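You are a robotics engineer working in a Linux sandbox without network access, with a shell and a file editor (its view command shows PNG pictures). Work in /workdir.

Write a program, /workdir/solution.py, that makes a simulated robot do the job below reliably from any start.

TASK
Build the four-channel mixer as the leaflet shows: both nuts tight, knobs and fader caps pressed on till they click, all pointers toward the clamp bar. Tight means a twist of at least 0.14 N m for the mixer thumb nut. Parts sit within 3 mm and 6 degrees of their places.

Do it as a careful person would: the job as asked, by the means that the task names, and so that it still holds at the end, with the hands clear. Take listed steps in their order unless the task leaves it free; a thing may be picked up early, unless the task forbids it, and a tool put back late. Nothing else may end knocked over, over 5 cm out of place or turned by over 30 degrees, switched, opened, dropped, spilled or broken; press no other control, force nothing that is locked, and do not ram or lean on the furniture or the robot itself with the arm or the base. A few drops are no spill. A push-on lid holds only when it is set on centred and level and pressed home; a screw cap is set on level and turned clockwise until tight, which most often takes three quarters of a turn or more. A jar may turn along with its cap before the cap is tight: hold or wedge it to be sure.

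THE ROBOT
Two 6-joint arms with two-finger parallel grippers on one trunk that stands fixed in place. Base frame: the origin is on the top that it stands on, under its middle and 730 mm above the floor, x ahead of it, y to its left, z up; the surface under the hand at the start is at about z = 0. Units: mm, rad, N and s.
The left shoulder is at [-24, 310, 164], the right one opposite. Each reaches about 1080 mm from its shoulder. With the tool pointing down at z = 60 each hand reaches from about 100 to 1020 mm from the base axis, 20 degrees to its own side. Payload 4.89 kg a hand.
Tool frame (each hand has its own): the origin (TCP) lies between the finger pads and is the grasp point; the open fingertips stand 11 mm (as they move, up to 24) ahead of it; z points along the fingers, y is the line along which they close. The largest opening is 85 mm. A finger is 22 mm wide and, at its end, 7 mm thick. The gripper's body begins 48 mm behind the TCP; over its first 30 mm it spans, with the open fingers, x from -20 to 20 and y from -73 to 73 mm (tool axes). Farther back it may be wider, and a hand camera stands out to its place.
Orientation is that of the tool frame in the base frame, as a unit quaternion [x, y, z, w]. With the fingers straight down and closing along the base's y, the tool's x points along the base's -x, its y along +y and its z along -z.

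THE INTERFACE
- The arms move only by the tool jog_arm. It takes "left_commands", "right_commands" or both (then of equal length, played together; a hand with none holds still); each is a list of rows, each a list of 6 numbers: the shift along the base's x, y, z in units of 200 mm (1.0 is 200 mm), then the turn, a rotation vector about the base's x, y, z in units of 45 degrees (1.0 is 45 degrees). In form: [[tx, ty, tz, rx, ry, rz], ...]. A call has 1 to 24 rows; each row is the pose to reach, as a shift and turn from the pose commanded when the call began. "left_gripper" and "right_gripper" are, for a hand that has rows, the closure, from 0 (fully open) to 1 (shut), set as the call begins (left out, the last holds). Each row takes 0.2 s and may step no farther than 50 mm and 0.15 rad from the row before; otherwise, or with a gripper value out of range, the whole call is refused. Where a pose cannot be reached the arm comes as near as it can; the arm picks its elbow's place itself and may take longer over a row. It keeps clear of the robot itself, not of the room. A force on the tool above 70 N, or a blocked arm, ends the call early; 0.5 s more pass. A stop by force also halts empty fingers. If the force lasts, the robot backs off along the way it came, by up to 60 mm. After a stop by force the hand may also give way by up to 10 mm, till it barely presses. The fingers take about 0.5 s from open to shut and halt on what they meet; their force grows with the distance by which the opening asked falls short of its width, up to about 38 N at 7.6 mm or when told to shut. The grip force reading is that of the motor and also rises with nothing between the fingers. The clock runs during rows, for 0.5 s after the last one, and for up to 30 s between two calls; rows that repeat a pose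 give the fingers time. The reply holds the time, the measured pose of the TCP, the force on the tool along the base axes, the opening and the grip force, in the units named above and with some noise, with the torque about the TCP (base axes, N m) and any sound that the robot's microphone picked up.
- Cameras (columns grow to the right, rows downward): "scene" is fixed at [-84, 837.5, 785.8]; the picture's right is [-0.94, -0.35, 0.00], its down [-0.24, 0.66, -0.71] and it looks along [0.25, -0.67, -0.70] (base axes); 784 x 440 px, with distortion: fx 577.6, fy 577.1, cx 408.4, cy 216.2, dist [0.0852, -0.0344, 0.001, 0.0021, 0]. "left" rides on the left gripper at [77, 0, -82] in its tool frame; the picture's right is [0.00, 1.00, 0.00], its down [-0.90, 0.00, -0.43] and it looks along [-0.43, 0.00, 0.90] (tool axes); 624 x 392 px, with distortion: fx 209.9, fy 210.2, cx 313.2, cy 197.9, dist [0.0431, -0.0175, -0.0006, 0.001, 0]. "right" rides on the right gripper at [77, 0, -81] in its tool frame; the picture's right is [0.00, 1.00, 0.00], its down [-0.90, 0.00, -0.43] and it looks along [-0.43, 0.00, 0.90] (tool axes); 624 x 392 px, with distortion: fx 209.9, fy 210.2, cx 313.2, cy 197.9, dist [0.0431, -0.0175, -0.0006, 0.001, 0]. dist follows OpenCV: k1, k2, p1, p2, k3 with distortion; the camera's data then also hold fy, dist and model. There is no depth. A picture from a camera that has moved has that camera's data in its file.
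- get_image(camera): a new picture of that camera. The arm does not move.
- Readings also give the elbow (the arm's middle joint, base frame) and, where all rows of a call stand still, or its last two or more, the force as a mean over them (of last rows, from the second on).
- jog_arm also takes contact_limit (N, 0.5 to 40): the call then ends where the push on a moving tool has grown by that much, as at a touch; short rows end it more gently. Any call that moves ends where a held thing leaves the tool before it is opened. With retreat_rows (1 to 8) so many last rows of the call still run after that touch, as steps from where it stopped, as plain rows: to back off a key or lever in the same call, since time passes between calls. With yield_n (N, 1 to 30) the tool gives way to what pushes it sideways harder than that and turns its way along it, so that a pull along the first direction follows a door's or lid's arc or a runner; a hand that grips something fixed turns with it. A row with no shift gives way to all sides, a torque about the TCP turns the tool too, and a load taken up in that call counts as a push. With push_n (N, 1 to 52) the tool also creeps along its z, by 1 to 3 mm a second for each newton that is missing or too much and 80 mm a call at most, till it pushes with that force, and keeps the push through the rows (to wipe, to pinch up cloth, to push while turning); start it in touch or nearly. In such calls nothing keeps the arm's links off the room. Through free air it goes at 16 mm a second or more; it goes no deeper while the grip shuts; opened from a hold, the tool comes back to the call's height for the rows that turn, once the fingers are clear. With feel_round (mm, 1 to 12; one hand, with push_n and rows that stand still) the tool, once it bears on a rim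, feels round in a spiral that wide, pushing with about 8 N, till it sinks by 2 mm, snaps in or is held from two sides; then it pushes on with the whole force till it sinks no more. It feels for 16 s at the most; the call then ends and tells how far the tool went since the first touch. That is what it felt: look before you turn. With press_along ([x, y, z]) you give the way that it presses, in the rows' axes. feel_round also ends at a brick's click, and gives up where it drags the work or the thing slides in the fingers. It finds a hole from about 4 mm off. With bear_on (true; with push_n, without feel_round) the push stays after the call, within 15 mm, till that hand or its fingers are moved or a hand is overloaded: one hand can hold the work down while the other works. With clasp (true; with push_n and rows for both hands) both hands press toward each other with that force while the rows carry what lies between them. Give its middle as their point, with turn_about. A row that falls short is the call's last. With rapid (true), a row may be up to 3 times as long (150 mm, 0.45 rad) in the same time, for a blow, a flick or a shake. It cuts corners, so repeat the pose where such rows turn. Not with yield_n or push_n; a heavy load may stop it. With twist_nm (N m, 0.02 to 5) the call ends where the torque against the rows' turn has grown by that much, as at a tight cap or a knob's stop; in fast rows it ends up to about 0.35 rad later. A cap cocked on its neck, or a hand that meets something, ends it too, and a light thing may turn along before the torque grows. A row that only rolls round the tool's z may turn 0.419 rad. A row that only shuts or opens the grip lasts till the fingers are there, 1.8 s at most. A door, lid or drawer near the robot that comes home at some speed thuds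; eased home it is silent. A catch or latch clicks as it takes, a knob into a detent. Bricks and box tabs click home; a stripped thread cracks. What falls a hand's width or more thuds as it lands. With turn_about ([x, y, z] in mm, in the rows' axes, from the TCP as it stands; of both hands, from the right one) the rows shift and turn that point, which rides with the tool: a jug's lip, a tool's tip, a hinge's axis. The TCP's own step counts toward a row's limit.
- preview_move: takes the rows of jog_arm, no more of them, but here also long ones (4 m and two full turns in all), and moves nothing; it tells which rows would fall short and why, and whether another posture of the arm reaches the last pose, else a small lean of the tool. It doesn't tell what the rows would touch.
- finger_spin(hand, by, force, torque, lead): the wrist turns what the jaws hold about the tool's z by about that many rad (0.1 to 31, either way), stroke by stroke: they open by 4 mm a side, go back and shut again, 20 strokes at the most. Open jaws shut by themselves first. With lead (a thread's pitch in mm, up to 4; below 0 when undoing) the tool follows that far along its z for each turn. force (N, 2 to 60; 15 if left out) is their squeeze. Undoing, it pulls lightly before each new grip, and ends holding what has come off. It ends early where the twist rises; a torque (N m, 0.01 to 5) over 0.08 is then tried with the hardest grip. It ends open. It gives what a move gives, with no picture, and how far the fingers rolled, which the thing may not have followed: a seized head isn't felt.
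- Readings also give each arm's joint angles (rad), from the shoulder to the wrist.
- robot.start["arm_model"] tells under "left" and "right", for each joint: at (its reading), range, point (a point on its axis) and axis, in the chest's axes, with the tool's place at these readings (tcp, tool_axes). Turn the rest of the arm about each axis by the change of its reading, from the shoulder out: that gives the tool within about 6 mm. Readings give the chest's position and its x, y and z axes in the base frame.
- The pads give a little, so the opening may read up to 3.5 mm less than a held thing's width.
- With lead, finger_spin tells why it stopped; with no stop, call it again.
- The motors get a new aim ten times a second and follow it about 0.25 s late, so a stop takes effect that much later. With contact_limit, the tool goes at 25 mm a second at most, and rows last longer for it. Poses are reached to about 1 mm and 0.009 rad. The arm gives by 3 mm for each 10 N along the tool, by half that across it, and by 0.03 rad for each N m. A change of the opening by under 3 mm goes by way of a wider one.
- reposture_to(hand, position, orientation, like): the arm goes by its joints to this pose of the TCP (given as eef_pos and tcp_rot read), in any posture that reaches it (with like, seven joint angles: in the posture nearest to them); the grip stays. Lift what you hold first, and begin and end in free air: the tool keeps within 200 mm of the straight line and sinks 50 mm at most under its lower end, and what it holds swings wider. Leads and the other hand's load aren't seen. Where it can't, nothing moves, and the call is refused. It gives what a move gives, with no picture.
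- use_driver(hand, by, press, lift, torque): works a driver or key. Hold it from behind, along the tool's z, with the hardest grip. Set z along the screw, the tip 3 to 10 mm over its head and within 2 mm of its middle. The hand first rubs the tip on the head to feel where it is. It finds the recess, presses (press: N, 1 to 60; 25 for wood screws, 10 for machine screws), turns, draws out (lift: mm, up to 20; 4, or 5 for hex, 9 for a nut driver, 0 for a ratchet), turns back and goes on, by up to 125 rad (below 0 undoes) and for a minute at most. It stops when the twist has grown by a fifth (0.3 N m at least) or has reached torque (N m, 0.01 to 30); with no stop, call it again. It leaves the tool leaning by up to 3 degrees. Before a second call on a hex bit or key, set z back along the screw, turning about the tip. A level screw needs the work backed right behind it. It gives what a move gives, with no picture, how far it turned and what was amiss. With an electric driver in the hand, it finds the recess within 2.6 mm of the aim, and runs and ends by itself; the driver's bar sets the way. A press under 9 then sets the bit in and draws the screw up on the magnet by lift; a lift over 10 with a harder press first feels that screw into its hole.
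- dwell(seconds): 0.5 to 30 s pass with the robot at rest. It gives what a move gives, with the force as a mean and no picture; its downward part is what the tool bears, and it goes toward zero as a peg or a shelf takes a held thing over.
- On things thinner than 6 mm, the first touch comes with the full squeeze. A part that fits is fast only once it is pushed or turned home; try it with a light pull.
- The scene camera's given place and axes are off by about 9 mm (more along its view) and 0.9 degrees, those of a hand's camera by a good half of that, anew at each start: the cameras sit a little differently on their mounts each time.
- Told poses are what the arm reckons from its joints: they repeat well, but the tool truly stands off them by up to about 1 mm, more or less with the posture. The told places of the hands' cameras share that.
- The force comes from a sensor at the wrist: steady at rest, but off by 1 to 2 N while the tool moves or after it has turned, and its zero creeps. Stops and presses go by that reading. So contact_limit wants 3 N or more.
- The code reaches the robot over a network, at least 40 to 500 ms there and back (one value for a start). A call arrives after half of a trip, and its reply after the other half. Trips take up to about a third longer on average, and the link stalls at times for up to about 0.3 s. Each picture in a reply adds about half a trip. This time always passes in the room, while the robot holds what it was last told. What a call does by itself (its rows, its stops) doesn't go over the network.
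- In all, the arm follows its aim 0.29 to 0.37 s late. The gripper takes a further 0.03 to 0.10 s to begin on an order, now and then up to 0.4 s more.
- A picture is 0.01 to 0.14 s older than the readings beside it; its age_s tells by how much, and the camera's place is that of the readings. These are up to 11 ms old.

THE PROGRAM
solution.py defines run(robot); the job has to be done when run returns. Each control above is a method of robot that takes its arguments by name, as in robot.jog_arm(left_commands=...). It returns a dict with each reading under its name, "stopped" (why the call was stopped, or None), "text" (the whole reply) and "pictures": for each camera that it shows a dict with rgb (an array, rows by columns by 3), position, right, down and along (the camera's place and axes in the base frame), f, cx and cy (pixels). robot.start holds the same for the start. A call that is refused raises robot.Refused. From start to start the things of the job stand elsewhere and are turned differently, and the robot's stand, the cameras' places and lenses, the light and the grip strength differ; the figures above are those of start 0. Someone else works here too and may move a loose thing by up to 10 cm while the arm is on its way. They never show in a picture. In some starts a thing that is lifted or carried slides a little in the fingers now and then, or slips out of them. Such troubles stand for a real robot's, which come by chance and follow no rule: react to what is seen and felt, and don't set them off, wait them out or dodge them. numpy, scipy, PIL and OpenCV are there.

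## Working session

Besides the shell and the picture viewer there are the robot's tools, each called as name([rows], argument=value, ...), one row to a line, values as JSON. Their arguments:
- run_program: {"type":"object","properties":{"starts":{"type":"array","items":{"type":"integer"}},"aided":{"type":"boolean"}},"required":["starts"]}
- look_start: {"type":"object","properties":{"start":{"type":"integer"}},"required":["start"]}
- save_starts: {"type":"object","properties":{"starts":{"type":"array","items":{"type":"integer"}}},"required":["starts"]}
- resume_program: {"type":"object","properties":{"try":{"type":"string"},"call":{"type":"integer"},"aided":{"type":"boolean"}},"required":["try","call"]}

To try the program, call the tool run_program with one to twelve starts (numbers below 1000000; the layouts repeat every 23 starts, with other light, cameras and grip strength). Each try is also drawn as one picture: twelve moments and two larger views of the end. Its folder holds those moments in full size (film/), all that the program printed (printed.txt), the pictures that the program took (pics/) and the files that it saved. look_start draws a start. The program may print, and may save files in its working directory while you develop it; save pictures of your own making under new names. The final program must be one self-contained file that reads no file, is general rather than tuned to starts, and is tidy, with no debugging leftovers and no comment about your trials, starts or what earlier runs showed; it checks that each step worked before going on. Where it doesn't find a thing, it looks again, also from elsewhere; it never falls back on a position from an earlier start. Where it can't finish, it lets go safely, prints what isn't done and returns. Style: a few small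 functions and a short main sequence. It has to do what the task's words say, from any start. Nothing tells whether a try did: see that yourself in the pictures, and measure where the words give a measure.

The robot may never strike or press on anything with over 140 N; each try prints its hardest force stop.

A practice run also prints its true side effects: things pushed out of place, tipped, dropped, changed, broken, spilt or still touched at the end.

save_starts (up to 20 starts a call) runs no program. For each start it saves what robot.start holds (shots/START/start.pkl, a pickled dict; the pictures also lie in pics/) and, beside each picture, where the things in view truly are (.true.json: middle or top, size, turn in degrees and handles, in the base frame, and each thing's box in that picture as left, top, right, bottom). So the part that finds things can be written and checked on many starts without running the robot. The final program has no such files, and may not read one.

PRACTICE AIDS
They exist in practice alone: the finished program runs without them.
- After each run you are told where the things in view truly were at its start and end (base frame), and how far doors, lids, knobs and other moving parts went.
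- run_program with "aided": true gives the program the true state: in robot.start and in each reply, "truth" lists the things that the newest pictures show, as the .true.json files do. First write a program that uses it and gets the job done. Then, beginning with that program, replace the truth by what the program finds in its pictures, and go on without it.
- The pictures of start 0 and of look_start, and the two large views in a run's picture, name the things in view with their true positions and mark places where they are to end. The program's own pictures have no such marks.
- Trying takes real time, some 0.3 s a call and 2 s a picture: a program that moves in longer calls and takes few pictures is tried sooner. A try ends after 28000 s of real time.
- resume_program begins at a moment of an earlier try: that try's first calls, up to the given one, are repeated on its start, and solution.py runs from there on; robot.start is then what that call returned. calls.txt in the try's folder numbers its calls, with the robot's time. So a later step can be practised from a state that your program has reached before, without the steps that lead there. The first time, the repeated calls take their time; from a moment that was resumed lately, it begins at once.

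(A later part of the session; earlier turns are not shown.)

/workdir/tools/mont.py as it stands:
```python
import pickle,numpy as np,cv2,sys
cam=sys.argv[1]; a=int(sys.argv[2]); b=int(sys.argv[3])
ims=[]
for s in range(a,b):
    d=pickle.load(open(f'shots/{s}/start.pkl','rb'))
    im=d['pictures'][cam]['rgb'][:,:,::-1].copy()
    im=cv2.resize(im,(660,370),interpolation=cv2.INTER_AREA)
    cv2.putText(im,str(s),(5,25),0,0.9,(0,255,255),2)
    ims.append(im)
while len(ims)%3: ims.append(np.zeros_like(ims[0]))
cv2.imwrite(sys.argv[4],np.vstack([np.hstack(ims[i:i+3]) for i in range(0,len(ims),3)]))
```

View /workdir/view/m1.png

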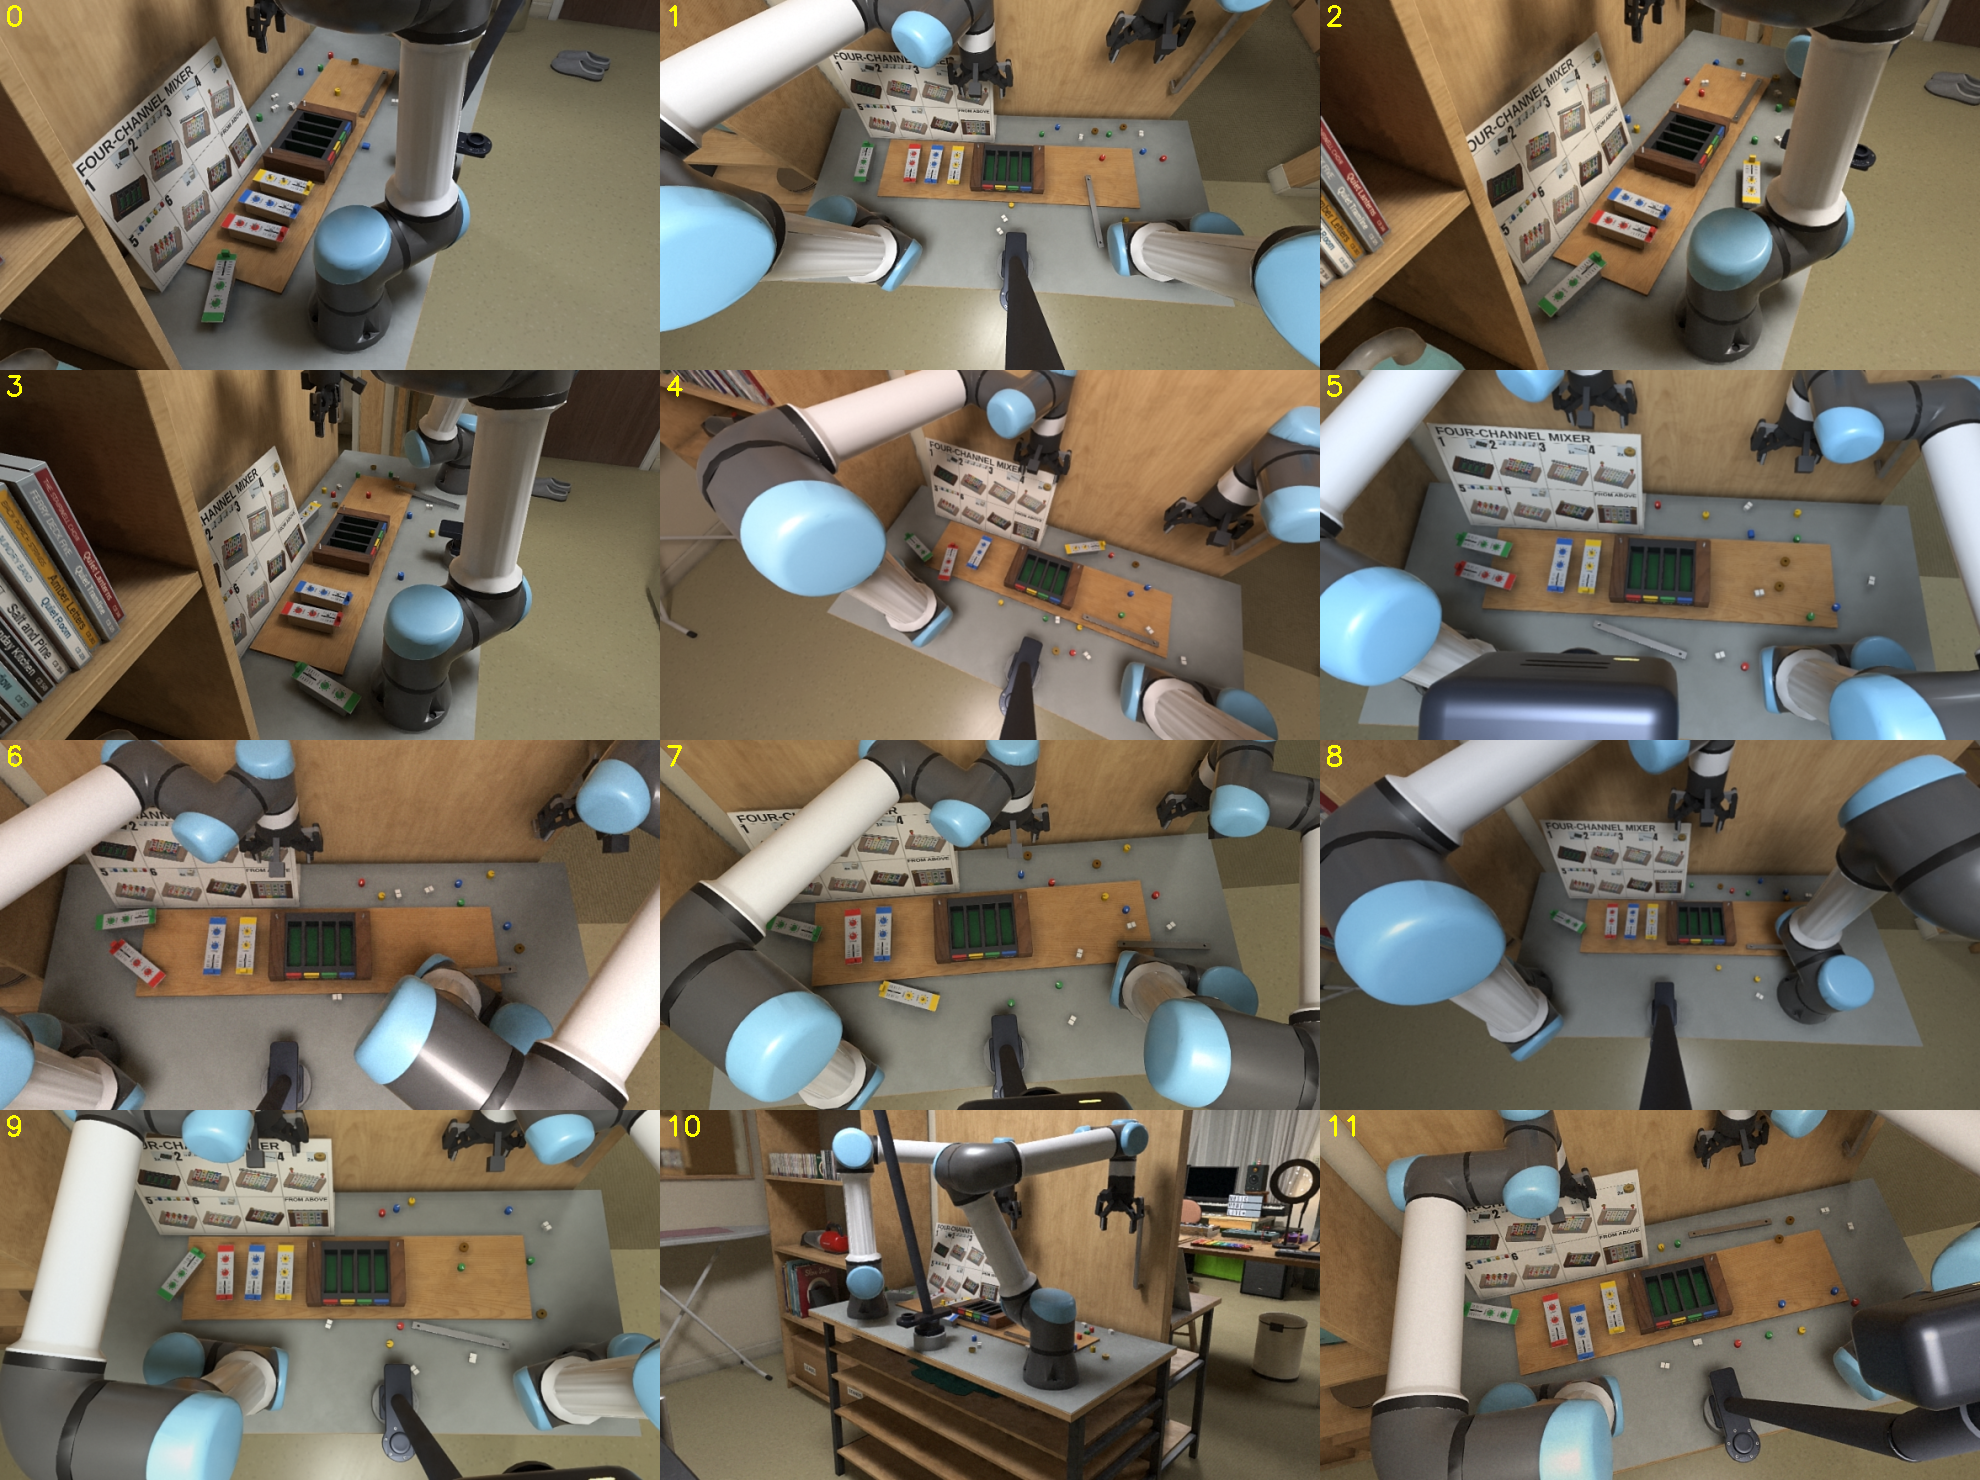

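```bash
cd /workdir; python3 tools/mont.py scene 12 24 view/m2.png; cat > tools/truth.py <<'E'
import json,glob
def truth(s):
    T={}
    for f in glob.glob(f'/workdir/shots/{s}/pics/*.true.json'):
        for t in json.load(open(f))['things']:
            T[(t['name'],tuple(t.get('centre',t.get('top',[]))))]=t
    return [T[k] for k in sorted(T)]
if __name__=='__main__':
    for s in range(23):
        T={}
        for k in (s,s+23):
            for t in truth(k): T[(t['name'],tuple(t['centre']))]=t
        print('START',s,len(T))
        print('   '+'; '.join(f"{t['name'].replace(' mixer','').replace(' channel','').replace('mixer thumb ','')} {t['centre'][0]:.0f},{t['centre'][1]:.0f},{t['centre'][2]:.0f} y{t['yaw']:.0f}"+(f" T{t['tilt']}" if t['tilt'] else '') for k,t in sorted(T.items())))
E
python3 tools/truth.py
```

```text
START 0 18
   blue strip 293,263,35 y-92; blue knob 171,-18,8 y94 T90; blue knob 454,-267,9 y5; clamp bar 217,-230,14 y-90; fader cap 153,-217,7 y-77; fader cap 408,-104,11 y64 T24; fader cap 448,-80,7 y151; fader cap 470,-127,7 y147; green strip 290,471,31 y17 T6; green knob 406,-304,9 y-91; green knob 469,-30,9 y-57; nut -8,-118,7 y-57; nut 317,-359,16 y-100; red strip 293,331,35 y-88; red knob 403,-379,9 y-26; yellow strip 293,195,35 y-91; yellow knob 72,-143,9 y-79; yellow knob 312,-195,18 y121
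START 1 16
   blue strip 293,263,35 y-92; blue knob 385,-402,9 y-48; blue knob 470,-130,9 y-170; clamp bar 176,-230,13 y-173 T4; fader cap 432,-207,7 y-101; green strip 292,485,26 y92; green knob 440,-76,9 y-148; green knob 448,-301,9 y73; nut 457,-255,7 y150; nut 477,-349,7 y-10; red strip 293,331,35 y-88; red knob 351,-268,18 y-112; red knob 362,-460,9 y43; yellow strip 293,195,35 y-91; yellow knob 150,-320,9 y13; yellow knob 179,16,9 y4
START 2 17
   blue strip 293,263,35 y-92; blue knob 368,-386,8 y0 T88; blue knob 474,-21,9 y166; clamp bar 217,-230,14 y-90; fader cap 96,-103,7 y-126; fader cap 266,-333,16 y-172; green strip 311,481,31 y-15 T5; green knob 133,-235,9 y-92; green knob 149,-77,9 y66; nut 181,-377,7 y-35; nut 303,-419,7 y113; red strip 293,331,35 y-88; red knob 341,-202,18 y82; red knob 405,-252,9 y69; yellow strip 107,91,26 y17; yellow knob 107,-275,9 y-79; yellow knob 433,7,9 y-151
START 3 16
   blue strip 293,263,35 y-92; blue knob 141,114,9 y-129; blue knob 174,-164,9 y125; clamp bar 144,-285,11 y168 T3; fader cap 125,-233,7 y-82; green strip 208,479,26 y75; green knob 289,-405,9 y72; green knob 395,-348,18 y98; nut 362,-436,7 y-176; nut 411,-149,7 y-16; red strip 293,331,35 y-88; red knob 322,-227,18 y-121; red knob 438,-208,9 y160; yellow strip 462,-36,26 y173; yellow knob 95,-91,9 y-89; yellow knob 475,-223,9 y-32
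START 4 16
   blue strip 293,263,35 y-92; blue knob 345,-244,18 y-169; blue knob 386,-289,18 y-151; clamp bar 217,-230,14 y-90; fader cap 178,-52,11 y-74 T25; green strip 235,469,31 y155 T6; green knob 168,-17,9 y21; green knob 264,-229,18 y20; nut 88,-73,7 y161; nut 462,-245,7 y94; red strip 219,344,35 y103; red knob 102,-119,9 y-172; red knob 469,-163,9 y155; yellow strip 450,-67,26 y29; yellow knob 163,132,9 y76; yellow knob 180,-121,9 y-175
START 5 16
   blue strip 293,213,35 y-92; blue knob 235,-415,18 y-13; blue knob 414,-231,8 y-88 T89; clamp bar 138,21,5 y-106; fader cap 307,-503,7 y-106; green strip 334,394,34 y166 T9; green knob 209,-357,18 y-106; green knob 406,-340,9 y92; nut 277,-291,16 y-91; nut 340,-307,16 y-42; red strip 258,376,35 y167; red knob 91,-211,9 y57; red knob 481,1,9 y77; yellow strip 293,145,35 y-91; yellow knob 458,-120,9 y-86; yellow knob 476,-345,9 y2
START 6 18
   blue strip 293,163,35 y-92; blue knob 346,-501,9 y15; blue knob 457,-400,9 y23; blue knob 457,-399,9 y23; clamp bar 233,-393,14 y94; fader cap 430,-253,7 y100; fader cap 440,-327,7 y-157; green strip 359,363,32 y5 T7; green knob 84,-211,9 y39; green knob 406,-400,9 y-14; nut 182,-418,10 y-98 T48; nut 290,-520,7 y-170; red strip 255,324,35 y141; red knob 160,-216,9 y43; red knob 461,-167,9 y69; yellow strip 293,95,35 y-91; yellow knob 425,-213,9 y150; yellow knob 480,-479,9 y163
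START 7 16
   blue strip 293,263,35 y-92; blue knob 317,-318,18 y79; blue knob 434,-74,9 y-102; clamp bar 223,-392,12 y85 T4; fader cap 270,-419,7 y31; green strip 325,468,31 y-20 T6; green knob 113,-22,9 y78; green knob 147,-136,9 y-30; nut 447,-266,7 y-97; nut 484,-95,7 y-6; red strip 293,331,35 y-88; red knob 353,-398,9 y91; red knob 406,-148,9 y-179; yellow strip 144,206,26 y160; yellow knob 354,-272,18 y-5; yellow knob 486,-348,9 y115
START 8 18
   blue strip 293,113,35 y-92; blue knob 438,-439,9 y-70; blue knob 484,-356,9 y-167; clamp bar 217,-380,14 y-90; fader cap 296,-559,7 y-135; fader cap 421,-515,7 y173; green strip 290,326,31 y152 T6; green knob 430,-304,9 y-48; green knob 463,-98,9 y114; nut 406,-439,11 y-89 T90; nut 407,-439,11 y-89 T90; nut 458,-204,7 y140; red strip 293,181,35 y-88; red knob 293,-488,18 y28; red knob 440,-246,9 y41; yellow strip 293,45,35 y-91; yellow knob 111,-290,9 y-135; yellow knob 144,-173,9 y-21
START 9 16
   blue strip 293,313,35 y-92; blue knob 460,-289,9 y128; blue knob 468,-19,9 y-151; clamp bar 153,-154,5 y77; fader cap 100,-177,6 y75 T90; green strip 289,480,35 y57; green knob 312,-165,18 y109; green knob 331,-328,9 y8; nut 202,-339,7 y-42; nut 362,-174,16 y176; red strip 293,381,35 y-88; red knob 173,-20,9 y-2; red knob 456,16,9 y85; yellow strip 293,245,35 y-91; yellow knob 131,6,9 y-7; yellow knob 486,-57,9 y-102
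START 10 16
   blue strip 167,130,29 y-176 T21; blue knob 121,-73,9 y29; blue knob 258,-362,18 y-159; clamp bar 217,-230,14 y-90; fader cap 91,-125,7 y130; green strip 258,488,26 y-153; green knob 414,-308,8 y-94 T90; green knob 479,-30,9 y-94; nut 48,-137,7 y144; nut 274,-459,7 y163; red strip 290,315,35 y108; red knob 344,-323,18 y-147; red knob 450,-302,9 y97; yellow strip 293,195,35 y-91; yellow knob 299,-401,9 y124; yellow knob 452,18,9 y-97
START 11 16
   blue strip 249,276,35 y-90; blue knob 215,-204,18 y84; blue knob 218,-338,18 y72; clamp bar 454,-147,5 y87; fader cap 171,18,6 y-34 T90; green strip 347,473,31 y155 T6; green knob 149,-151,9 y128; green knob 441,-2,9 y126; nut 387,-255,16 y112; nut 437,-304,7 y-165; red strip 293,331,35 y-88; red knob 146,-74,9 y-174; red knob 181,-378,9 y-40; yellow strip 293,195,35 y-91; yellow knob 142,-229,9 y172; yellow knob 439,42,9 y100
START 12 16
   blue strip 178,267,33 y-82 T9; blue knob 132,-181,9 y113; blue knob 441,-351,9 y-50; clamp bar 217,-230,14 y-90; fader cap 428,-423,7 y-14; green strip 331,528,26 y145; green knob 452,-21,9 y37; green knob 490,-52,9 y-43; nut 388,-234,16 y-178; nut 444,-102,7 y-109; red strip 293,331,35 y-88; red knob 431,-212,9 y-57; red knob 471,-265,9 y149; yellow strip 293,195,35 y-91; yellow knob 108,64,9 y-92; yellow knob 477,-308,9 y-174
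START 13 16
   blue strip 293,263,35 y-92; blue knob 209,-464,9 y-149; blue knob 360,-313,18 y-140; clamp bar 217,-230,14 y-90; fader cap 435,-412,7 y132; green strip 300,465,31 y0 T6; green knob 115,-14,9 y10; green knob 353,-209,18 y-91; nut 105,-145,7 y-156; nut 449,-167,7 y-147; red strip 293,331,35 y-88; red knob 187,-418,9 y90; red knob 492,-356,9 y92; yellow strip 293,195,35 y-91; yellow knob 404,-246,9 y-158; yellow knob 476,-18,9 y95
START 14 17
   blue strip 177,182,33 y-67 T9; blue knob 90,-81,9 y59; blue knob 150,-30,9 y-61; clamp bar 452,-415,10 y121 T4; clamp bar 453,-414,10 y121 T4; fader cap 130,-84,7 y-15; green strip 293,299,35 y-89; green knob 275,-568,9 y-152; green knob 438,-232,9 y99; nut 168,-215,7 y-65; nut 267,-464,16 y-160; red strip 312,379,26 y103; red knob 359,-485,8 y-179 T89; red knob 427,-147,9 y-116; yellow strip 293,95,35 y-91; yellow knob 1,-174,9 y-42; yellow knob 216,-551,9 y-157
START 15 16
   blue strip 315,259,35 y87; blue knob 175,-33,8 y-103 T90; blue knob 335,-345,18 y-127; clamp bar 217,-230,14 y-90; fader cap 106,37,7 y-140; green strip 264,449,33 y-165 T8; green knob 429,29,9 y127; green knob 436,-222,9 y-26; nut 168,-288,7 y-74; nut 483,-81,7 y167; red strip 293,331,35 y-88; red knob 110,-249,9 y65; red knob 269,-216,18 y84; yellow strip 293,195,35 y-91; yellow knob 101,-81,9 y-169; yellow knob 424,-322,9 y-57
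START 16 16
   blue strip 293,213,35 y-92; blue knob 273,-477,9 y-120; blue knob 276,-345,18 y-11; clamp bar 447,-369,5 y91; fader cap 345,-237,16 y-141; green strip 313,424,18 y90 T83; green knob 132,-41,9 y119; green knob 407,-177,9 y-14; nut 115,-147,7 y-40; nut 461,-225,7 y157; red strip 293,281,35 y-88; red knob 165,-217,9 y168; red knob 231,-407,18 y173; yellow strip 293,145,35 y-91; yellow knob 431,-13,9 y124; yellow knob 447,-142,9 y32
START 17 16
   blue strip 320,259,35 y90; blue knob 94,32,9 y-70; blue knob 417,-197,9 y34; clamp bar 217,-230,14 y-90; fader cap 156,146,7 y-176; green strip 281,456,32 y41 T8; green knob 124,-83,9 y68; green knob 479,-291,9 y-101; nut 179,-286,8 y-96 T11; nut 285,-381,11 y-179 T90; red strip 246,345,35 y-96; red knob 354,-315,18 y-106; red knob 418,-404,9 y-32; yellow strip 293,195,35 y-91; yellow knob 392,-358,18 y-113; yellow knob 453,-202,9 y7
START 18 16
   blue strip 293,263,35 y-92; blue knob 141,-26,9 y-142; clamp bar 217,-230,14 y-90; fader cap 182,-73,7 y-179; fader cap 326,-332,16 y92; green strip 243,425,35 y-61; green knob 286,-306,18 y-102; green knob 432,-114,9 y98; nut 282,-363,16 y-30; nut 333,-227,16 y-70; red strip 293,331,35 y-88; red knob 216,-390,8 y-7 T90; red knob 450,-381,9 y64; yellow strip 293,195,35 y-91; yellow knob 153,-299,9 y-154; yellow knob 435,8,9 y-99
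START 19 16
   blue strip 284,292,35 y106; blue knob 37,-111,9 y89; blue knob 150,-77,9 y-105; clamp bar 183,-266,13 y-1 T4; fader cap 314,-338,16 y-24; green strip 259,468,31 y179 T6; green knob 374,-415,9 y-120; green knob 450,-343,9 y-140; nut 420,-241,7 y-121; nut 431,-433,7 y66; red strip 119,190,26 y166; red knob 225,-347,18 y113; red knob 486,-17,9 y122; yellow strip 293,195,35 y-91; yellow knob 439,-305,9 y46; yellow knob 456,-146,9 y121
START 20 16
   blue strip 293,263,35 y-92; blue knob 322,-319,18 y-72; blue knob 443,-358,9 y41; clamp bar 131,-100,5 y93; fader cap 286,-215,16 y159; fader cap 325,-468,7 y86; green strip 247,409,35 y-76; green knob 181,-118,9 y-129; green knob 327,-267,18 y-117; nut 249,-192,16 y92; nut 458,-89,7 y-93; red strip 293,331,35 y-88; red knob 172,-193,9 y70; red knob 338,-424,9 y100; yellow strip 293,195,35 y-91; yellow knob 407,34,9 y-49
START 21 16
   blue strip 293,163,35 y-92; blue knob 296,-537,9 y-74; blue knob 383,-495,8 y169 T90; clamp bar 180,-199,5 y89; fader cap 116,-13,7 y-79; green strip 291,375,31 y-152 T6; green knob 90,-227,9 y-131; green knob 417,-155,9 y29; nut 280,-447,16 y142; nut 466,-393,7 y-25; red strip 193,245,35 y-1; red knob 439,-469,9 y-31; red knob 446,-97,9 y30; yellow strip 293,95,35 y-91; yellow knob 416,-529,9 y-83; yellow knob 476,-216,9 y128
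START 22 16
   blue strip 204,292,35 y91; blue knob 463,-304,9 y12; blue knob 475,-218,9 y162; clamp bar 75,-192,5 y127; fader cap 159,6,7 y-161; green strip 227,406,35 y-102; green knob 91,27,9 y48; green knob 450,-47,9 y-99; nut 252,-217,16 y-14; nut 410,-297,7 y172; red strip 343,420,35 y174; red knob 262,-318,18 y37; red knob 481,-379,9 y162; yellow strip 293,195,35 y-91; yellow knob 182,-350,9 y175; yellow knob 416,-241,8 y88 T90
```

View /workdir/view/m2.png

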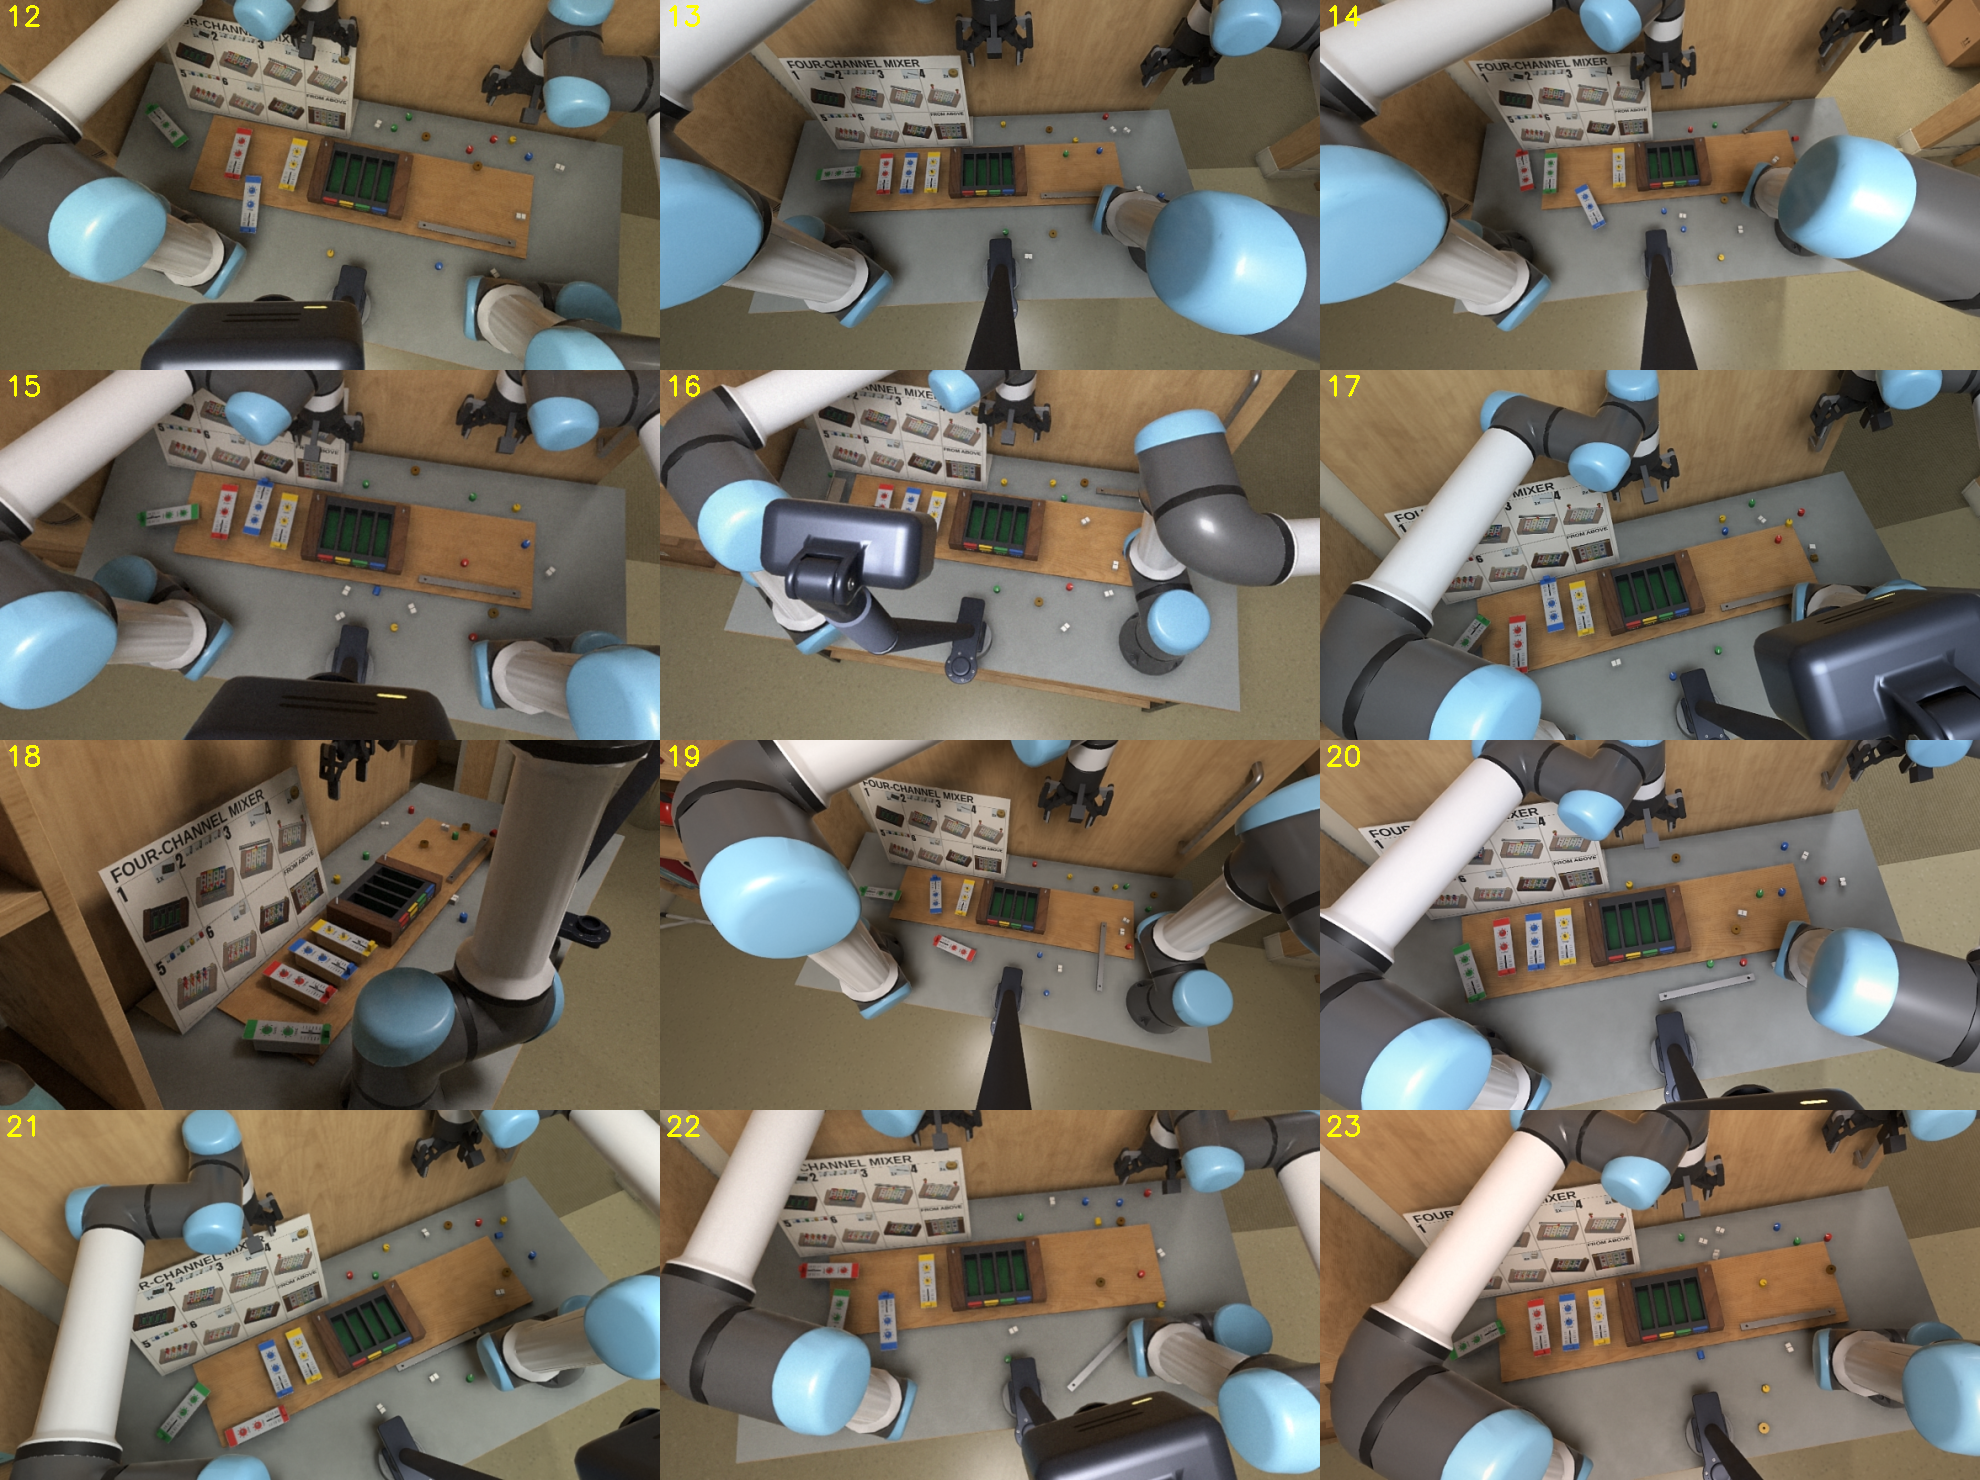

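```bash
cd /workdir; cat > tools/cam.py <<'E'
import numpy as np,cv2,json,pickle
def K(p): return np.array([[p['f'],0,p['cx']],[0,p.get('fy',p['f']),p['cy']],[0,0,1.]])
def Rc(p): return np.array([p['right'],p['down'],p['along']],float).T
def ray(p,uv):
    n=cv2.undistortPointsIter(np.array(uv,float).reshape(-1,1,2),K(p),np.array(p['dist'],float),None,None,(3,50,1e-9)).reshape(-1,2)
    d=np.c_[n,np.ones(len(n))]@Rc(p).T
    return d/np.linalg.norm(d,axis=1)[:,None]
def onz(p,uv,z):
    d=ray(p,uv);o=np.array(p['position'],float)
    return o+d*((z-o[2])/d[:,2])[:,None]
def proj(p,X):
    X=(np.array(X,float).reshape(-1,3)-p['position'])@Rc(p)
    return cv2.projectPoints(X,np.zeros(3),np.zeros(3),K(p),np.array(p['dist'],float))[0].reshape(-1,2)
def tri(obs):
    A=np.zeros((3,3));b=np.zeros(3)
    for p,uv in obs:
        d=ray(p,uv)[0];M=np.eye(3)-np.outer(d,d);A+=M;b+=M@np.array(p['position'])
    return np.linalg.solve(A,b)
def start(s): return pickle.load(open(f'/workdir/shots/{s}/start.pkl','rb'))
E
python3 - <<'E'
import sys;sys.path.insert(0,'tools')
from cam import *
k=784/660
p5=start(5)['pictures']['scene'];p0=start(0)['pictures']['scene']
f=lambda u,v:((u-1320)*k,(v-370)*k)
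print('leaflet bottom (start5)',onz(p5,[f(1463,526),f(1644,532)],0))
print('table',onz(p5,[f(1412,482),f(1907,506),f(1358,723)],0))
print('board',onz(p5,[f(1482,609),f(1837,627),f(1830,545)],9))
p13=start(13)['pictures']['scene']
g=lambda u,v:((u-660)*k,v*k)
print('top right',tri([(p13,g(960,56)),(p0,(256,44))]))
print('top left',tri([(p13,g(779,58)),(p0,(85,197))]))
print('bottom',onz(p13,[g(809,148),g(973,145)],0))
print('table',onz(p13,[g(1168,109),g(748,315),g(806,120)],0))
print('post',tri([(p13,g(1002,240)),(p5,f(1002,240))]))
E
```

```text
leaflet bottom (start5) [[406.57526918 492.03436159   0.        ]
 [420.10364076  47.76890828   0.        ]]
table [[ 522.5876211   647.67725071    0.        ]
 [ 535.11852134 -596.78889707    0.        ]
 [ -56.00846166  592.36082655    0.        ]]
board [[ 195.66129101  395.77159485    9.        ]
 [ 207.29750064 -400.22941841    9.        ]
 [ 409.96359071 -400.11209466    9.        ]]
top right [470.22326447  76.33139868 302.07293797]
top left [464.83024682 481.40570964 304.64733981]
bottom [[4.13102058e+02 5.83912067e+02 1.13686838e-13]
 [4.04667836e+02 7.45937691e+01 0.00000000e+00]]
table [[ 5.11400403e+02 -5.73239512e+02 -1.13686838e-13]
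 [-5.79495097e+01  6.24260631e+02  0.00000000e+00]
 [ 5.19116473e+02  6.14890577e+02  0.00000000e+00]]
post [-142.24185281   -8.63915786 1090.87074283]
```

```bash
cd /workdir; mkdir -p dev; cat > dev/base.py <<'E'
import pickle, time
import numpy as np, cv2
from scipy.spatial.transform import Rotation as Rot

DOWN = Rot.from_quat([0, 1, 0, 0])
def down(yaw=0.0, lean=0.0, side=0.0):
    return Rot.from_euler('z', yaw, degrees=True) * Rot.from_euler('y', -lean, degrees=True) * Rot.from_euler('x', side, degrees=True) * DOWN
LOG = []
class Arm:
    def __init__(s, robot, side):
        s.robot, s.side = robot, side
        s.take(robot.start); s.sync()
    def take(s, r):
        s.r = r
        s.pos = np.array(r[s.side + '_eef_pos']); s.rot = Rot.from_quat(r[s.side + '_tcp_rot'])
        s.force = np.array(r[s.side + '_force']); s.gap = r[s.side + '_finger_gap']
        return r
    def sync(s):
        s.p, s.R = s.pos.copy(), s.rot
    def rows(s, p, R, step=45, turn=0.14):
        d = np.array(p, float) - s.p; w = (R * s.R.inv()).as_rotvec()
        n = int(max(1, np.ceil(np.linalg.norm(d) / step), np.ceil(np.linalg.norm(w) / turn)))
        return [list(map(float, np.r_[d / 200, w / (np.pi / 4)] * (i + 1) / n)) for i in range(n)]
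    def move(s, p=None, R=None, grip=None, step=45, hold=0, **kw):
        p = s.p if p is None else np.array(p, float); R = s.R if R is None else R
        while True:
            rows = s.rows(p, R, step); last = len(rows) + hold <= 24
            rows = rows + [rows[-1]] * hold if last else rows[:min(24, len(rows) - 1)]
            a = {s.side + '_commands': rows, **kw}
            if grip is not None: a[s.side + '_gripper'] = float(np.clip(1 - grip / 85, 0, 1))
            r = s.take(s.robot.jog_arm(**a))
            e = np.array(rows[-1]); s.p = s.p + e[:3] * 200; s.R = Rot.from_rotvec(e[3:] * np.pi / 4) * s.R
            if r['stopped'] or 'push_n' in kw or 'yield_n' in kw: s.sync()
            if last or r['stopped']: return r
    def look(s, tag=''):
        r = s.robot.get_image(camera=s.side)
        LOG.append((tag, s.side, r, {k: v for k, v in s.r.items() if k != 'pictures'}))
        return r['pictures'][s.side]
def dump(name='log.pkl'):
    pickle.dump(LOG, open(name, 'wb'))
E
cat > dev/e1.py <<'E'
def run(robot):
    L, R = Arm(robot, 'left'), Arm(robot, 'right')
    t=time.time()
    r = L.move([300, 100, 260], down()); print(r['text'], r.keys(), r['pictures'].keys(), time.time()-t)
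    for y, z in [(150, 230), (270, 230), (390, 230), (390, 120), (270, 120), (150, 120)]:
        r = L.move([370 if z>200 else 350, y, z], down(0, 45)); print(L.p, L.pos, r['stopped'], L.force)
        L.look('leaf')
    print(LOG[-1][2].keys(), LOG[-1][2]['text'])
    L.move([280, 270, 200], down(0, 40)); L.look('leaf')
    L.move([330, 260, 120], down(0, -25)); L.look('strips')
    L.move([330, 20, 120], down(0, -25)); L.look('case')
    L.move([330, 20, 100], down(0, 0)); L.look('case')
    L.move([300, 50, 100], down(90, 0)); L.look('case')
    print(L.r['text'])
    L.move([300, -10, 100], down(0, 0))
    L.move([300, -10, 100], down(-90, 0)); L.look('case')
    print(L.r['text'], L.r.get('truth'))
    dump()
E
cat dev/base.py dev/e1.py > solution.py
```

```text
(no output)
```

run_program(starts=[0], aided=true)

```text
start 0: the program ran to its end; ended at 33 s after 26 calls; force stops 0; side effects: none; picture: runs/004_start0/film.png
truly, at the start (base frame, mm): red channel strip middle [293.0, 331.0, 35.0], turned -88.0 degrees; yellow channel strip middle [293.0, 195.0, 35.0], turned -91.0 degrees; green channel strip middle [290.0, 471.0, 31.0], turned 17.0 degrees; blue channel strip middle [293.0, 263.0, 35.0], turned -92.0 degrees; clamp bar middle [217.0, -230.0, 14.0], turned -90.0 degrees; mixer thumb nut middle [317.0, -359.0, 16.0], turned -100.0 degrees; red mixer knob middle [403.0, -379.0, 9.0], turned -26.0 degrees; yellow mixer knob middle [312.0, -195.0, 18.0], turned 121.0 degrees; green mixer knob middle [469.0, -30.0, 9.0], turned -57.0 degrees; green mixer knob middle [406.0, -304.0, 9.0], turned -91.0 degrees; blue mixer knob middle [454.0, -267.0, 9.0], turned 5.0 degrees; blue mixer knob middle [171.0, -18.0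, 8.0], turned 94.0 degrees; fader cap middle [448.0, -80.0, 7.0], turned 151.0 degrees; fader cap middle [408.0, -104.0, 11.0], turned 64.0 degrees; fader cap middle [470.0, -127.0, 7.0], turned 147.0 degrees; fader cap middle [153.0, -217.0, 7.0], turned -77.0 degrees
truly, at the end (base frame, mm): red channel strip middle [293.0, 331.0, 35.0], turned -88.0 degrees; yellow channel strip middle [293.0, 195.0, 35.0], turned -91.0 degrees; green channel strip middle [290.0, 471.0, 31.0], turned 17.0 degrees; blue channel strip middle [293.0, 263.0, 35.0], turned -92.0 degrees; clamp bar middle [217.0, -230.0, 14.0], turned -90.0 degrees; mixer thumb nut middle [317.0, -359.0, 16.0], turned -100.0 degrees; mixer thumb nut middle [-8.0, -118.0, 7.0], turned -57.0 degrees; red mixer knob middle [403.0, -379.0, 9.0], turned -26.0 degrees; yellow mixer knob middle [312.0, -195.0, 18.0], turned 121.0 degrees; yellow mixer knob middle [72.0, -143.0, 9.0], turned -79.0 degrees; green mixer knob middle [469.0, -30.0, 9.0], turned -57.0 degrees; green mixer knob middle [406.0, -304.0, 9.0], turned -91.0 degrees; blue mixer knob middle [454.0, -267.0, 9.0], turned 5.0 degrees; blue mixer knob middle [171.0, -18.0, 8.0], turned 94.0 degrees; fader cap middle [448.0, -80.0, 7.0], turned 151.0 degrees; fader cap middle [408.0, -104.0, 11.0], turned 64.0 degrees
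.389, 0.0, 2.047, 1.662, 1.569, -0.269]
right_elbow: [-93.0, -370.0, 556.9]
left joints allow a turn about the tool's z of: [2.094, -3.84]
chest position: [0.0, -0.1, 163.8]
chest axes: [[1.0, 0.0, 0.0], [0.0, 1.0, 0.0], [0.0, 0.0, 1.0]] [{'name': 'red channel strip', 'centre': [293.0, 331.0, 35.0], 'size': [37.0, 134.0, 52.0], 'yaw': -88.0, 'tilt': 0, 'foot_top_z': [9.0, 61.0]}, {'name': 'yellow channel strip', 'centre': [293.0, 195.0, 35.0], 'size': [37.0, 134.0, 52.0], 'yaw': -91.0, 'tilt': 0, 'foot_top_z': [9.0, 61.0]}, {'name': 'green channel strip', 'centre': [290.0, 471.0, 31.0], 'size': [37.0, 134.0, 52.0], 'yaw': 17.0, 'tilt': 6, 'foot_top_z': [-2.0, 64.0]}, {'name': 'blue channel strip', 'centre': [293.0, 263.0, 35.0], 'size': [37.0, 134.0, 52.0], 'yaw': -92.0, 'tilt': 0, 'foot_top_z': [9.0, 61.0]}, {'name': 'clamp bar', 'centre': [217.0, -230.0, 14.0], 'size': [220.0, 16.0, 10.0], 'yaw': -90.0, 'tilt': 0, 'foot_top_z': [9.0, 19.0]}, {'name': 'mixer thumb nut', 'centre': [317.0, -359.0, 16.0], 'size': [22.0, 22.0, 14.0], 'yaw': -100.0, 'tilt': 0, 'foot_top_z': [9.0, 23.0]}, {'name': 'mixer thumb nut', 'centre': [-8.0, -118.0, 7.0], 'size': [22.0, 22.0, 14.0], 'yaw': -57.0, 'tilt': 0, 'foot_top_z': [0.0, 14.0]}, {'name': 'red mixer knob', 'centre': [403.0, -379.0, 9.0], 'size': [16.0, 16.0, 17.0], 'yaw': -26.0, 'tilt': 0, 'foot_top_z': [0.0, 17.0]}, {'name': 'yellow mixer knob', 'centre': [312.0, -195.0, 18.0], 'size': [16.0, 16.0, 17.0], 'yaw': 121.0, 'tilt': 0, 'foot_top_z': [9.0, 26.0]}, {'name': 'yellow mixer knob', 'centre': [72.0, -143.0, 9.0], 'size': [16.0, 16.0, 17.0], 'yaw': -79.0, 'tilt': 0, 'foot_top_z': [0.0, 17.0]}, {'name': 'green mixer knob', 'centre': [469.0, -30.0, 9.0], 'size': [16.0, 16.0, 17.0], 'yaw': -57.0, 'tilt': 0, 'foot_top_z': [0.0, 17.0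]}, {'name': 'green mixer knob', 'centre': [406.0, -304.0, 9.0], 'size': [16.0, 16.0, 17.0], 'yaw': -91.0, 'tilt': 0, 'foot_top_z': [0.0, 17.0]}, {'name': 'blue mixer knob', 'centre': [454.0, -267.0, 9.0], 'size': [16.0, 16.0, 17.0], 'yaw': 5.0, 'tilt': 0, 'foot_top_z': [0.0, 17.0]}, {'name': 'blue mixer knob', 'centre': [171.0, -18.0, 8.0], 'size': [16.0, 16.0, 17.0], 'yaw': 94.0, 'tilt': 90, 'foot_top_z': [-2.0, 18.0]}, {'name': 'fader cap', 'centre': [448.0, -80.0, 7.0], 'size': [12.0, 20.0, 14.0], 'yaw': 151.0, 'tilt': 0, 'foot_top_z': [0.0, 14.0]}, {'name': 'fader cap', 'centre': [408.0, -104.0, 11.0], 'size': [12.0, 20.0, 14.0], 'yaw': 64.0, 'tilt': 24, 'foot_top_z': [0.0, 22.0]}]
```

```bash
cd /workdir; ls -R runs/004_start0; head -c 5000 runs/004_start0/printed.txt; cat runs/004_start0/calls.txt | cut -c1-200
```

```text
runs/004_start0:
calls.txt
film
film.png
log.pkl
pics
printed.txt
solution.py

runs/004_start0/film:
00_0s.png
01_5s.png
02_5s.png
03_10s.png
04_10s.png
05_17s.png
06_17s.png
07_25s.png
08_25s.png
09_32s.png
10_32s.png
11_33s.png

runs/004_start0/pics:
000_left.json
000_left.png
000_right.json
000_right.png
000_scene.json
000_scene.png
003_left.json
003_left.png
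006_left.json
006_left.png
008_left.json
008_left.png
010_left.json
010_left.png
013_left.json
013_left.png
015_left.json
015_left.png
017_left.json
017_left.png
020_left.json
020_left.png
022_left.json
022_left.png
024_left.json
024_left.png
027_left.json
027_left.png
031_left.json
031_left.png
clock: 1.4
left_eef_pos: [299.7, 99.8, 260.1]
left_tcp_rot: [0.0, 1.0, -0.003, 0.002]
left_force: [0.2, -0.2, -0.1]
left_torque: [0.07, 0.03, -0.01]
left_finger_gap: 85.1
left_grasp_force: 0.0
left_joint angles: [0.585, -0.262, 0.0, 2.019, 1.763, 1.569, 0.585]
left_elbow: [-36.1, 475.0, 574.9]
right_eef_pos: [414.1, -378.8, 281.1]
right_tcp_rot: [0.002, 1.0, 0.001, 0.002]
right_force: [-0.4, 0.4, -0.4]
right_torque: [-0.06, -0.06, 0.01]
right_finger_gap: 85.1
right_grasp_force: 0.0
right_joint angles: [-0.271, -0.389, 0.0, 2.047, 1.662, 1.569, -0.269]
right_elbow: [-92.9, -370.0, 556.8]
left joints allow a turn about the tool's z of: [3.491, -2.443]
chest position: [0.0, -0.1, 163.8]
chest axes: [[1.0, 0.0001, 0.0], [-0.0001, 1.0, 0.0], [0.0, 0.0, 1.0]] dict_keys(['stopped', 'text', 'clock', 'left_eef_pos', 'left_tcp_rot', 'left_force', 'left_torque', 'left_finger_gap', 'left_grasp_force', 'left_joint angles', 'left_elbow', 'right_eef_pos', 'right_tcp_rot', 'right_force', 'right_torque', 'right_finger_gap', 'right_grasp_force', 'right_joint angles', 'right_elbow', "left joints allow a turn about the tool's z of", 'chest position', 'chest axes', 'truth', 'pictures']) dict_keys([]) 0.9896199703216553
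[370. 150. 230.] [370.  149.3 230.9] None [-0.5 -0.7 -0.1]
[370. 270. 230.] [369.8 269.5 230.7] None [-0.2 -0.9 -0.7]
[370. 390. 230.] [370.1 390.3 229.7] None [-0.5 -0.9 -0.6]
[350. 390. 120.] [369.2 390.1 225.8] None [-0.2 -0.7 -0.2]
[350. 270. 120.] [368.7 270.  225.3] None [-0.3 -0.4 -0.4]
[350. 150. 120.] [369.4 149.7 224.7] None [-0.5 -0.5 -0.5]
dict_keys(['stopped', 'text', 'taken', 'truth', 'pictures']) taken
clock: 25.3
left_eef_pos: [319.3, 50.3, 205.8]
left_tcp_rot: [0.707, -0.707, 0.002, 0.001]
left_force: [-0.5, 0.9, -1.6]
left_torque: [-0.1, -0.05, -0.02]
left_finger_gap: 85.1
left_grasp_force: 0.0
left_joint angles: [0.658, -0.084, 0.0, 2.019, 1.939, 1.569, 2.229]
left_elbow: [27.9, 436.0, 587.9]
right_eef_pos: [414.2, -379.2, 281.1]
right_tcp_rot: [0.002, 1.0, 0.0, 0.002]
right_force: [0.5, 0.8, -0.5]
right_torque: [-0.12, 0.06, 0.0]
right_finger_gap: 85.1
right_grasp_force: 0.0
right_joint angles: [-0.272, -0.389, 0.0, 2.047, 1.662, 1.569, -0.269]
right_elbow: [-93.0, -370.0, 556.9]
left joints allow a turn about the tool's z of: [5.236, -0.698]
chest position: [0.0, -0.1, 163.8]
chest axes: [[1.0, 0.0, 0.0], [0.0, 1.0, 0.0], [0.0, 0.0, 1.0]]
clock: 32.1
left_eef_pos: [319.2, -9.8, 205.1]
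left_tcp_rot: [0.708, 0.706, 0.001, 0.001]
left_force: [0.6, -1.4, 0.6]
left_torque: [0.19, 0.1, 0.01]
left_finger_gap: 85.1
left_grasp_force: 0.0
left_joint angles: [0.759, 0.042, 0.0, 1.897, 1.941, 1.573, -0.815]
left_elbow: [67.9, 403.2, 588.9]
right_eef_pos: [414.2, -379.2, 281.1]
right_tcp_rot: [0.002, 1.0, 0.0, 0.002]
right_force: [0.5, 0.8, -0.3]
right_torque: [-0.11, 0.07, 0.0]
right_finger_gap: 85.1
right_grasp_force: 0.1
right_joint angles: [-0.272, -0.389, 0.0, 2.047, 1.662, 1.569, -0.269]
right_elbow: [-93.0, -370.0, 556.9]
left joints allow a turn about the tool's z of: [2.094, -3.84]
chest position: [0.0, -0.1, 163.8]
chest axes: [[1.0, 0.0, 0.0], [0.0, 1.0, 0.0], [0.0, 0.0, 1.0]] [{'name': 'red channel strip', 'centre': [293.0, 331.0, 35.0], 'size': [37.0, 134.0, 52.0], 'yaw': -88.0, 'tilt': 0, 'foot_top_z': [9.0, 61.0]}, {'name': 'yellow channel strip', 'centre': [293.0, 195.0, 35.0], 'size': [37.0, 134.0, 52.0], 'yaw': -91.0, 'tilt': 0, 'foot_top_z': [9.0, 61.0]}, {'name': 'green channel strip', 'centre': [290.0, 471.0, 31.0], 'size': [37.0, 134.0, 52.0], 'yaw': 17.0, 'tilt': 6, 'foot_top_z': [-2.0, 64.0]}, {'name': 'blue channel strip', 'centre': [293.0, 263.0, 35.0], 'size': [37.0, 134.0, 52.0], 'yaw': -92.0, 'tilt': 0, 'foot_top_z': [9.0, 61.0]}, {'name': 'clamp bar', 'centre': [217.0, -230.0, 14.0], 'size': [220.0, 16.0, 10.0], 'yaw': -90.0, 'tilt': 0, 'foot_top_z': [9.0, 19.0]}, {'name': 'mixer thumb nut', 'centre': [317.0, -359.0, 16.0], 'size': [22.0, 22.0, 14.0], 'yaw': -100.0, 'tilt': 0, 'foot_top_z': [9.0, 23.0]}, {'name': 'mixer thumb nut', 'centre': [-8.0, -118.0, 7.0], 'size': [22.0, 22.0, 14.0], 'yaw': -57.0, 'tilt': 0, 'foot_top_z': [0.0, 14.0]}, {'name': 'red mixer knob', 'centre': [403.0, -379.0, 9.0], 'size': [16.0, 16.0, 17.0], 'yaw':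 -26.0, 'tilt': 0, 'foot_top_z': [0.0, 17.0]}, {'name': 'yellow mixer knob', 'centre': [312.0, -195.0, 18.0], 'size': [16.0, 16.0, 17.0], 'yaw': 121.0, 'tilt': 0, 'foot_top_z': [9.0, 26.0]}, {'name': 'yellow mixer knob', 'centre': [72.0, -143.0, 9.0], 'size': [16.0, 16.0, 17.0], 'yaw': -79.0, 'tilt': 0, 'foot_top_z': [0.0, 17.0]}, {'name': 'green mixer knob', 'centre': [469.0, -30.0, 9.0], 'size': [16.0, 16.0, 17.0], 'yaw': -57.0, 'tilt': 0, 'foot_top_z': [0.0, 17.0]}, {'name': 'green mixer knob', 'centre': [406.0, -304.0, 9.0], 'size': [16.0, 16.0, 17.0], 'yaw': -91.0, 'tilt': 0, 'foot_top_z': [0.0, 17.0]}, {'name': 'blue mixer knob', 'centre': [454.0, -267.0, 9.0], 'size': [16.0, 16.0, 17.0], 'yaw': 5.0, 'tilt': 0, 'foot_top_z': [0.0, 17.0]}, {'1 1.4 s jog_arm
2 3.4 s jog_arm
3 3.6 s get_image
4 5.1 s jog_arm
5 5.4 s get_image
6 7.3 s jog_arm
7 7.5 s get_image
8 8.7 s jog_arm
9 8.9 s get_image
10 10.5 s jog_arm
11 10.7 s get_image
12 12.4 s jog_arm
13 12.6 s get_image
14 14.3 s jog_arm
15 14.6 s get_image
16 17.3 s jog_arm
17 17.6 s get_image
18 19.8 s jog_arm
19 20.0 s get_image
20 21.7 s jog_arm
21 22.0 s get_image
22 25.3 s jog_arm
23 25.5 s get_image
24 28.9 s jog_arm
25 32.1 s jog_arm
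26 32.3 s get_image
```

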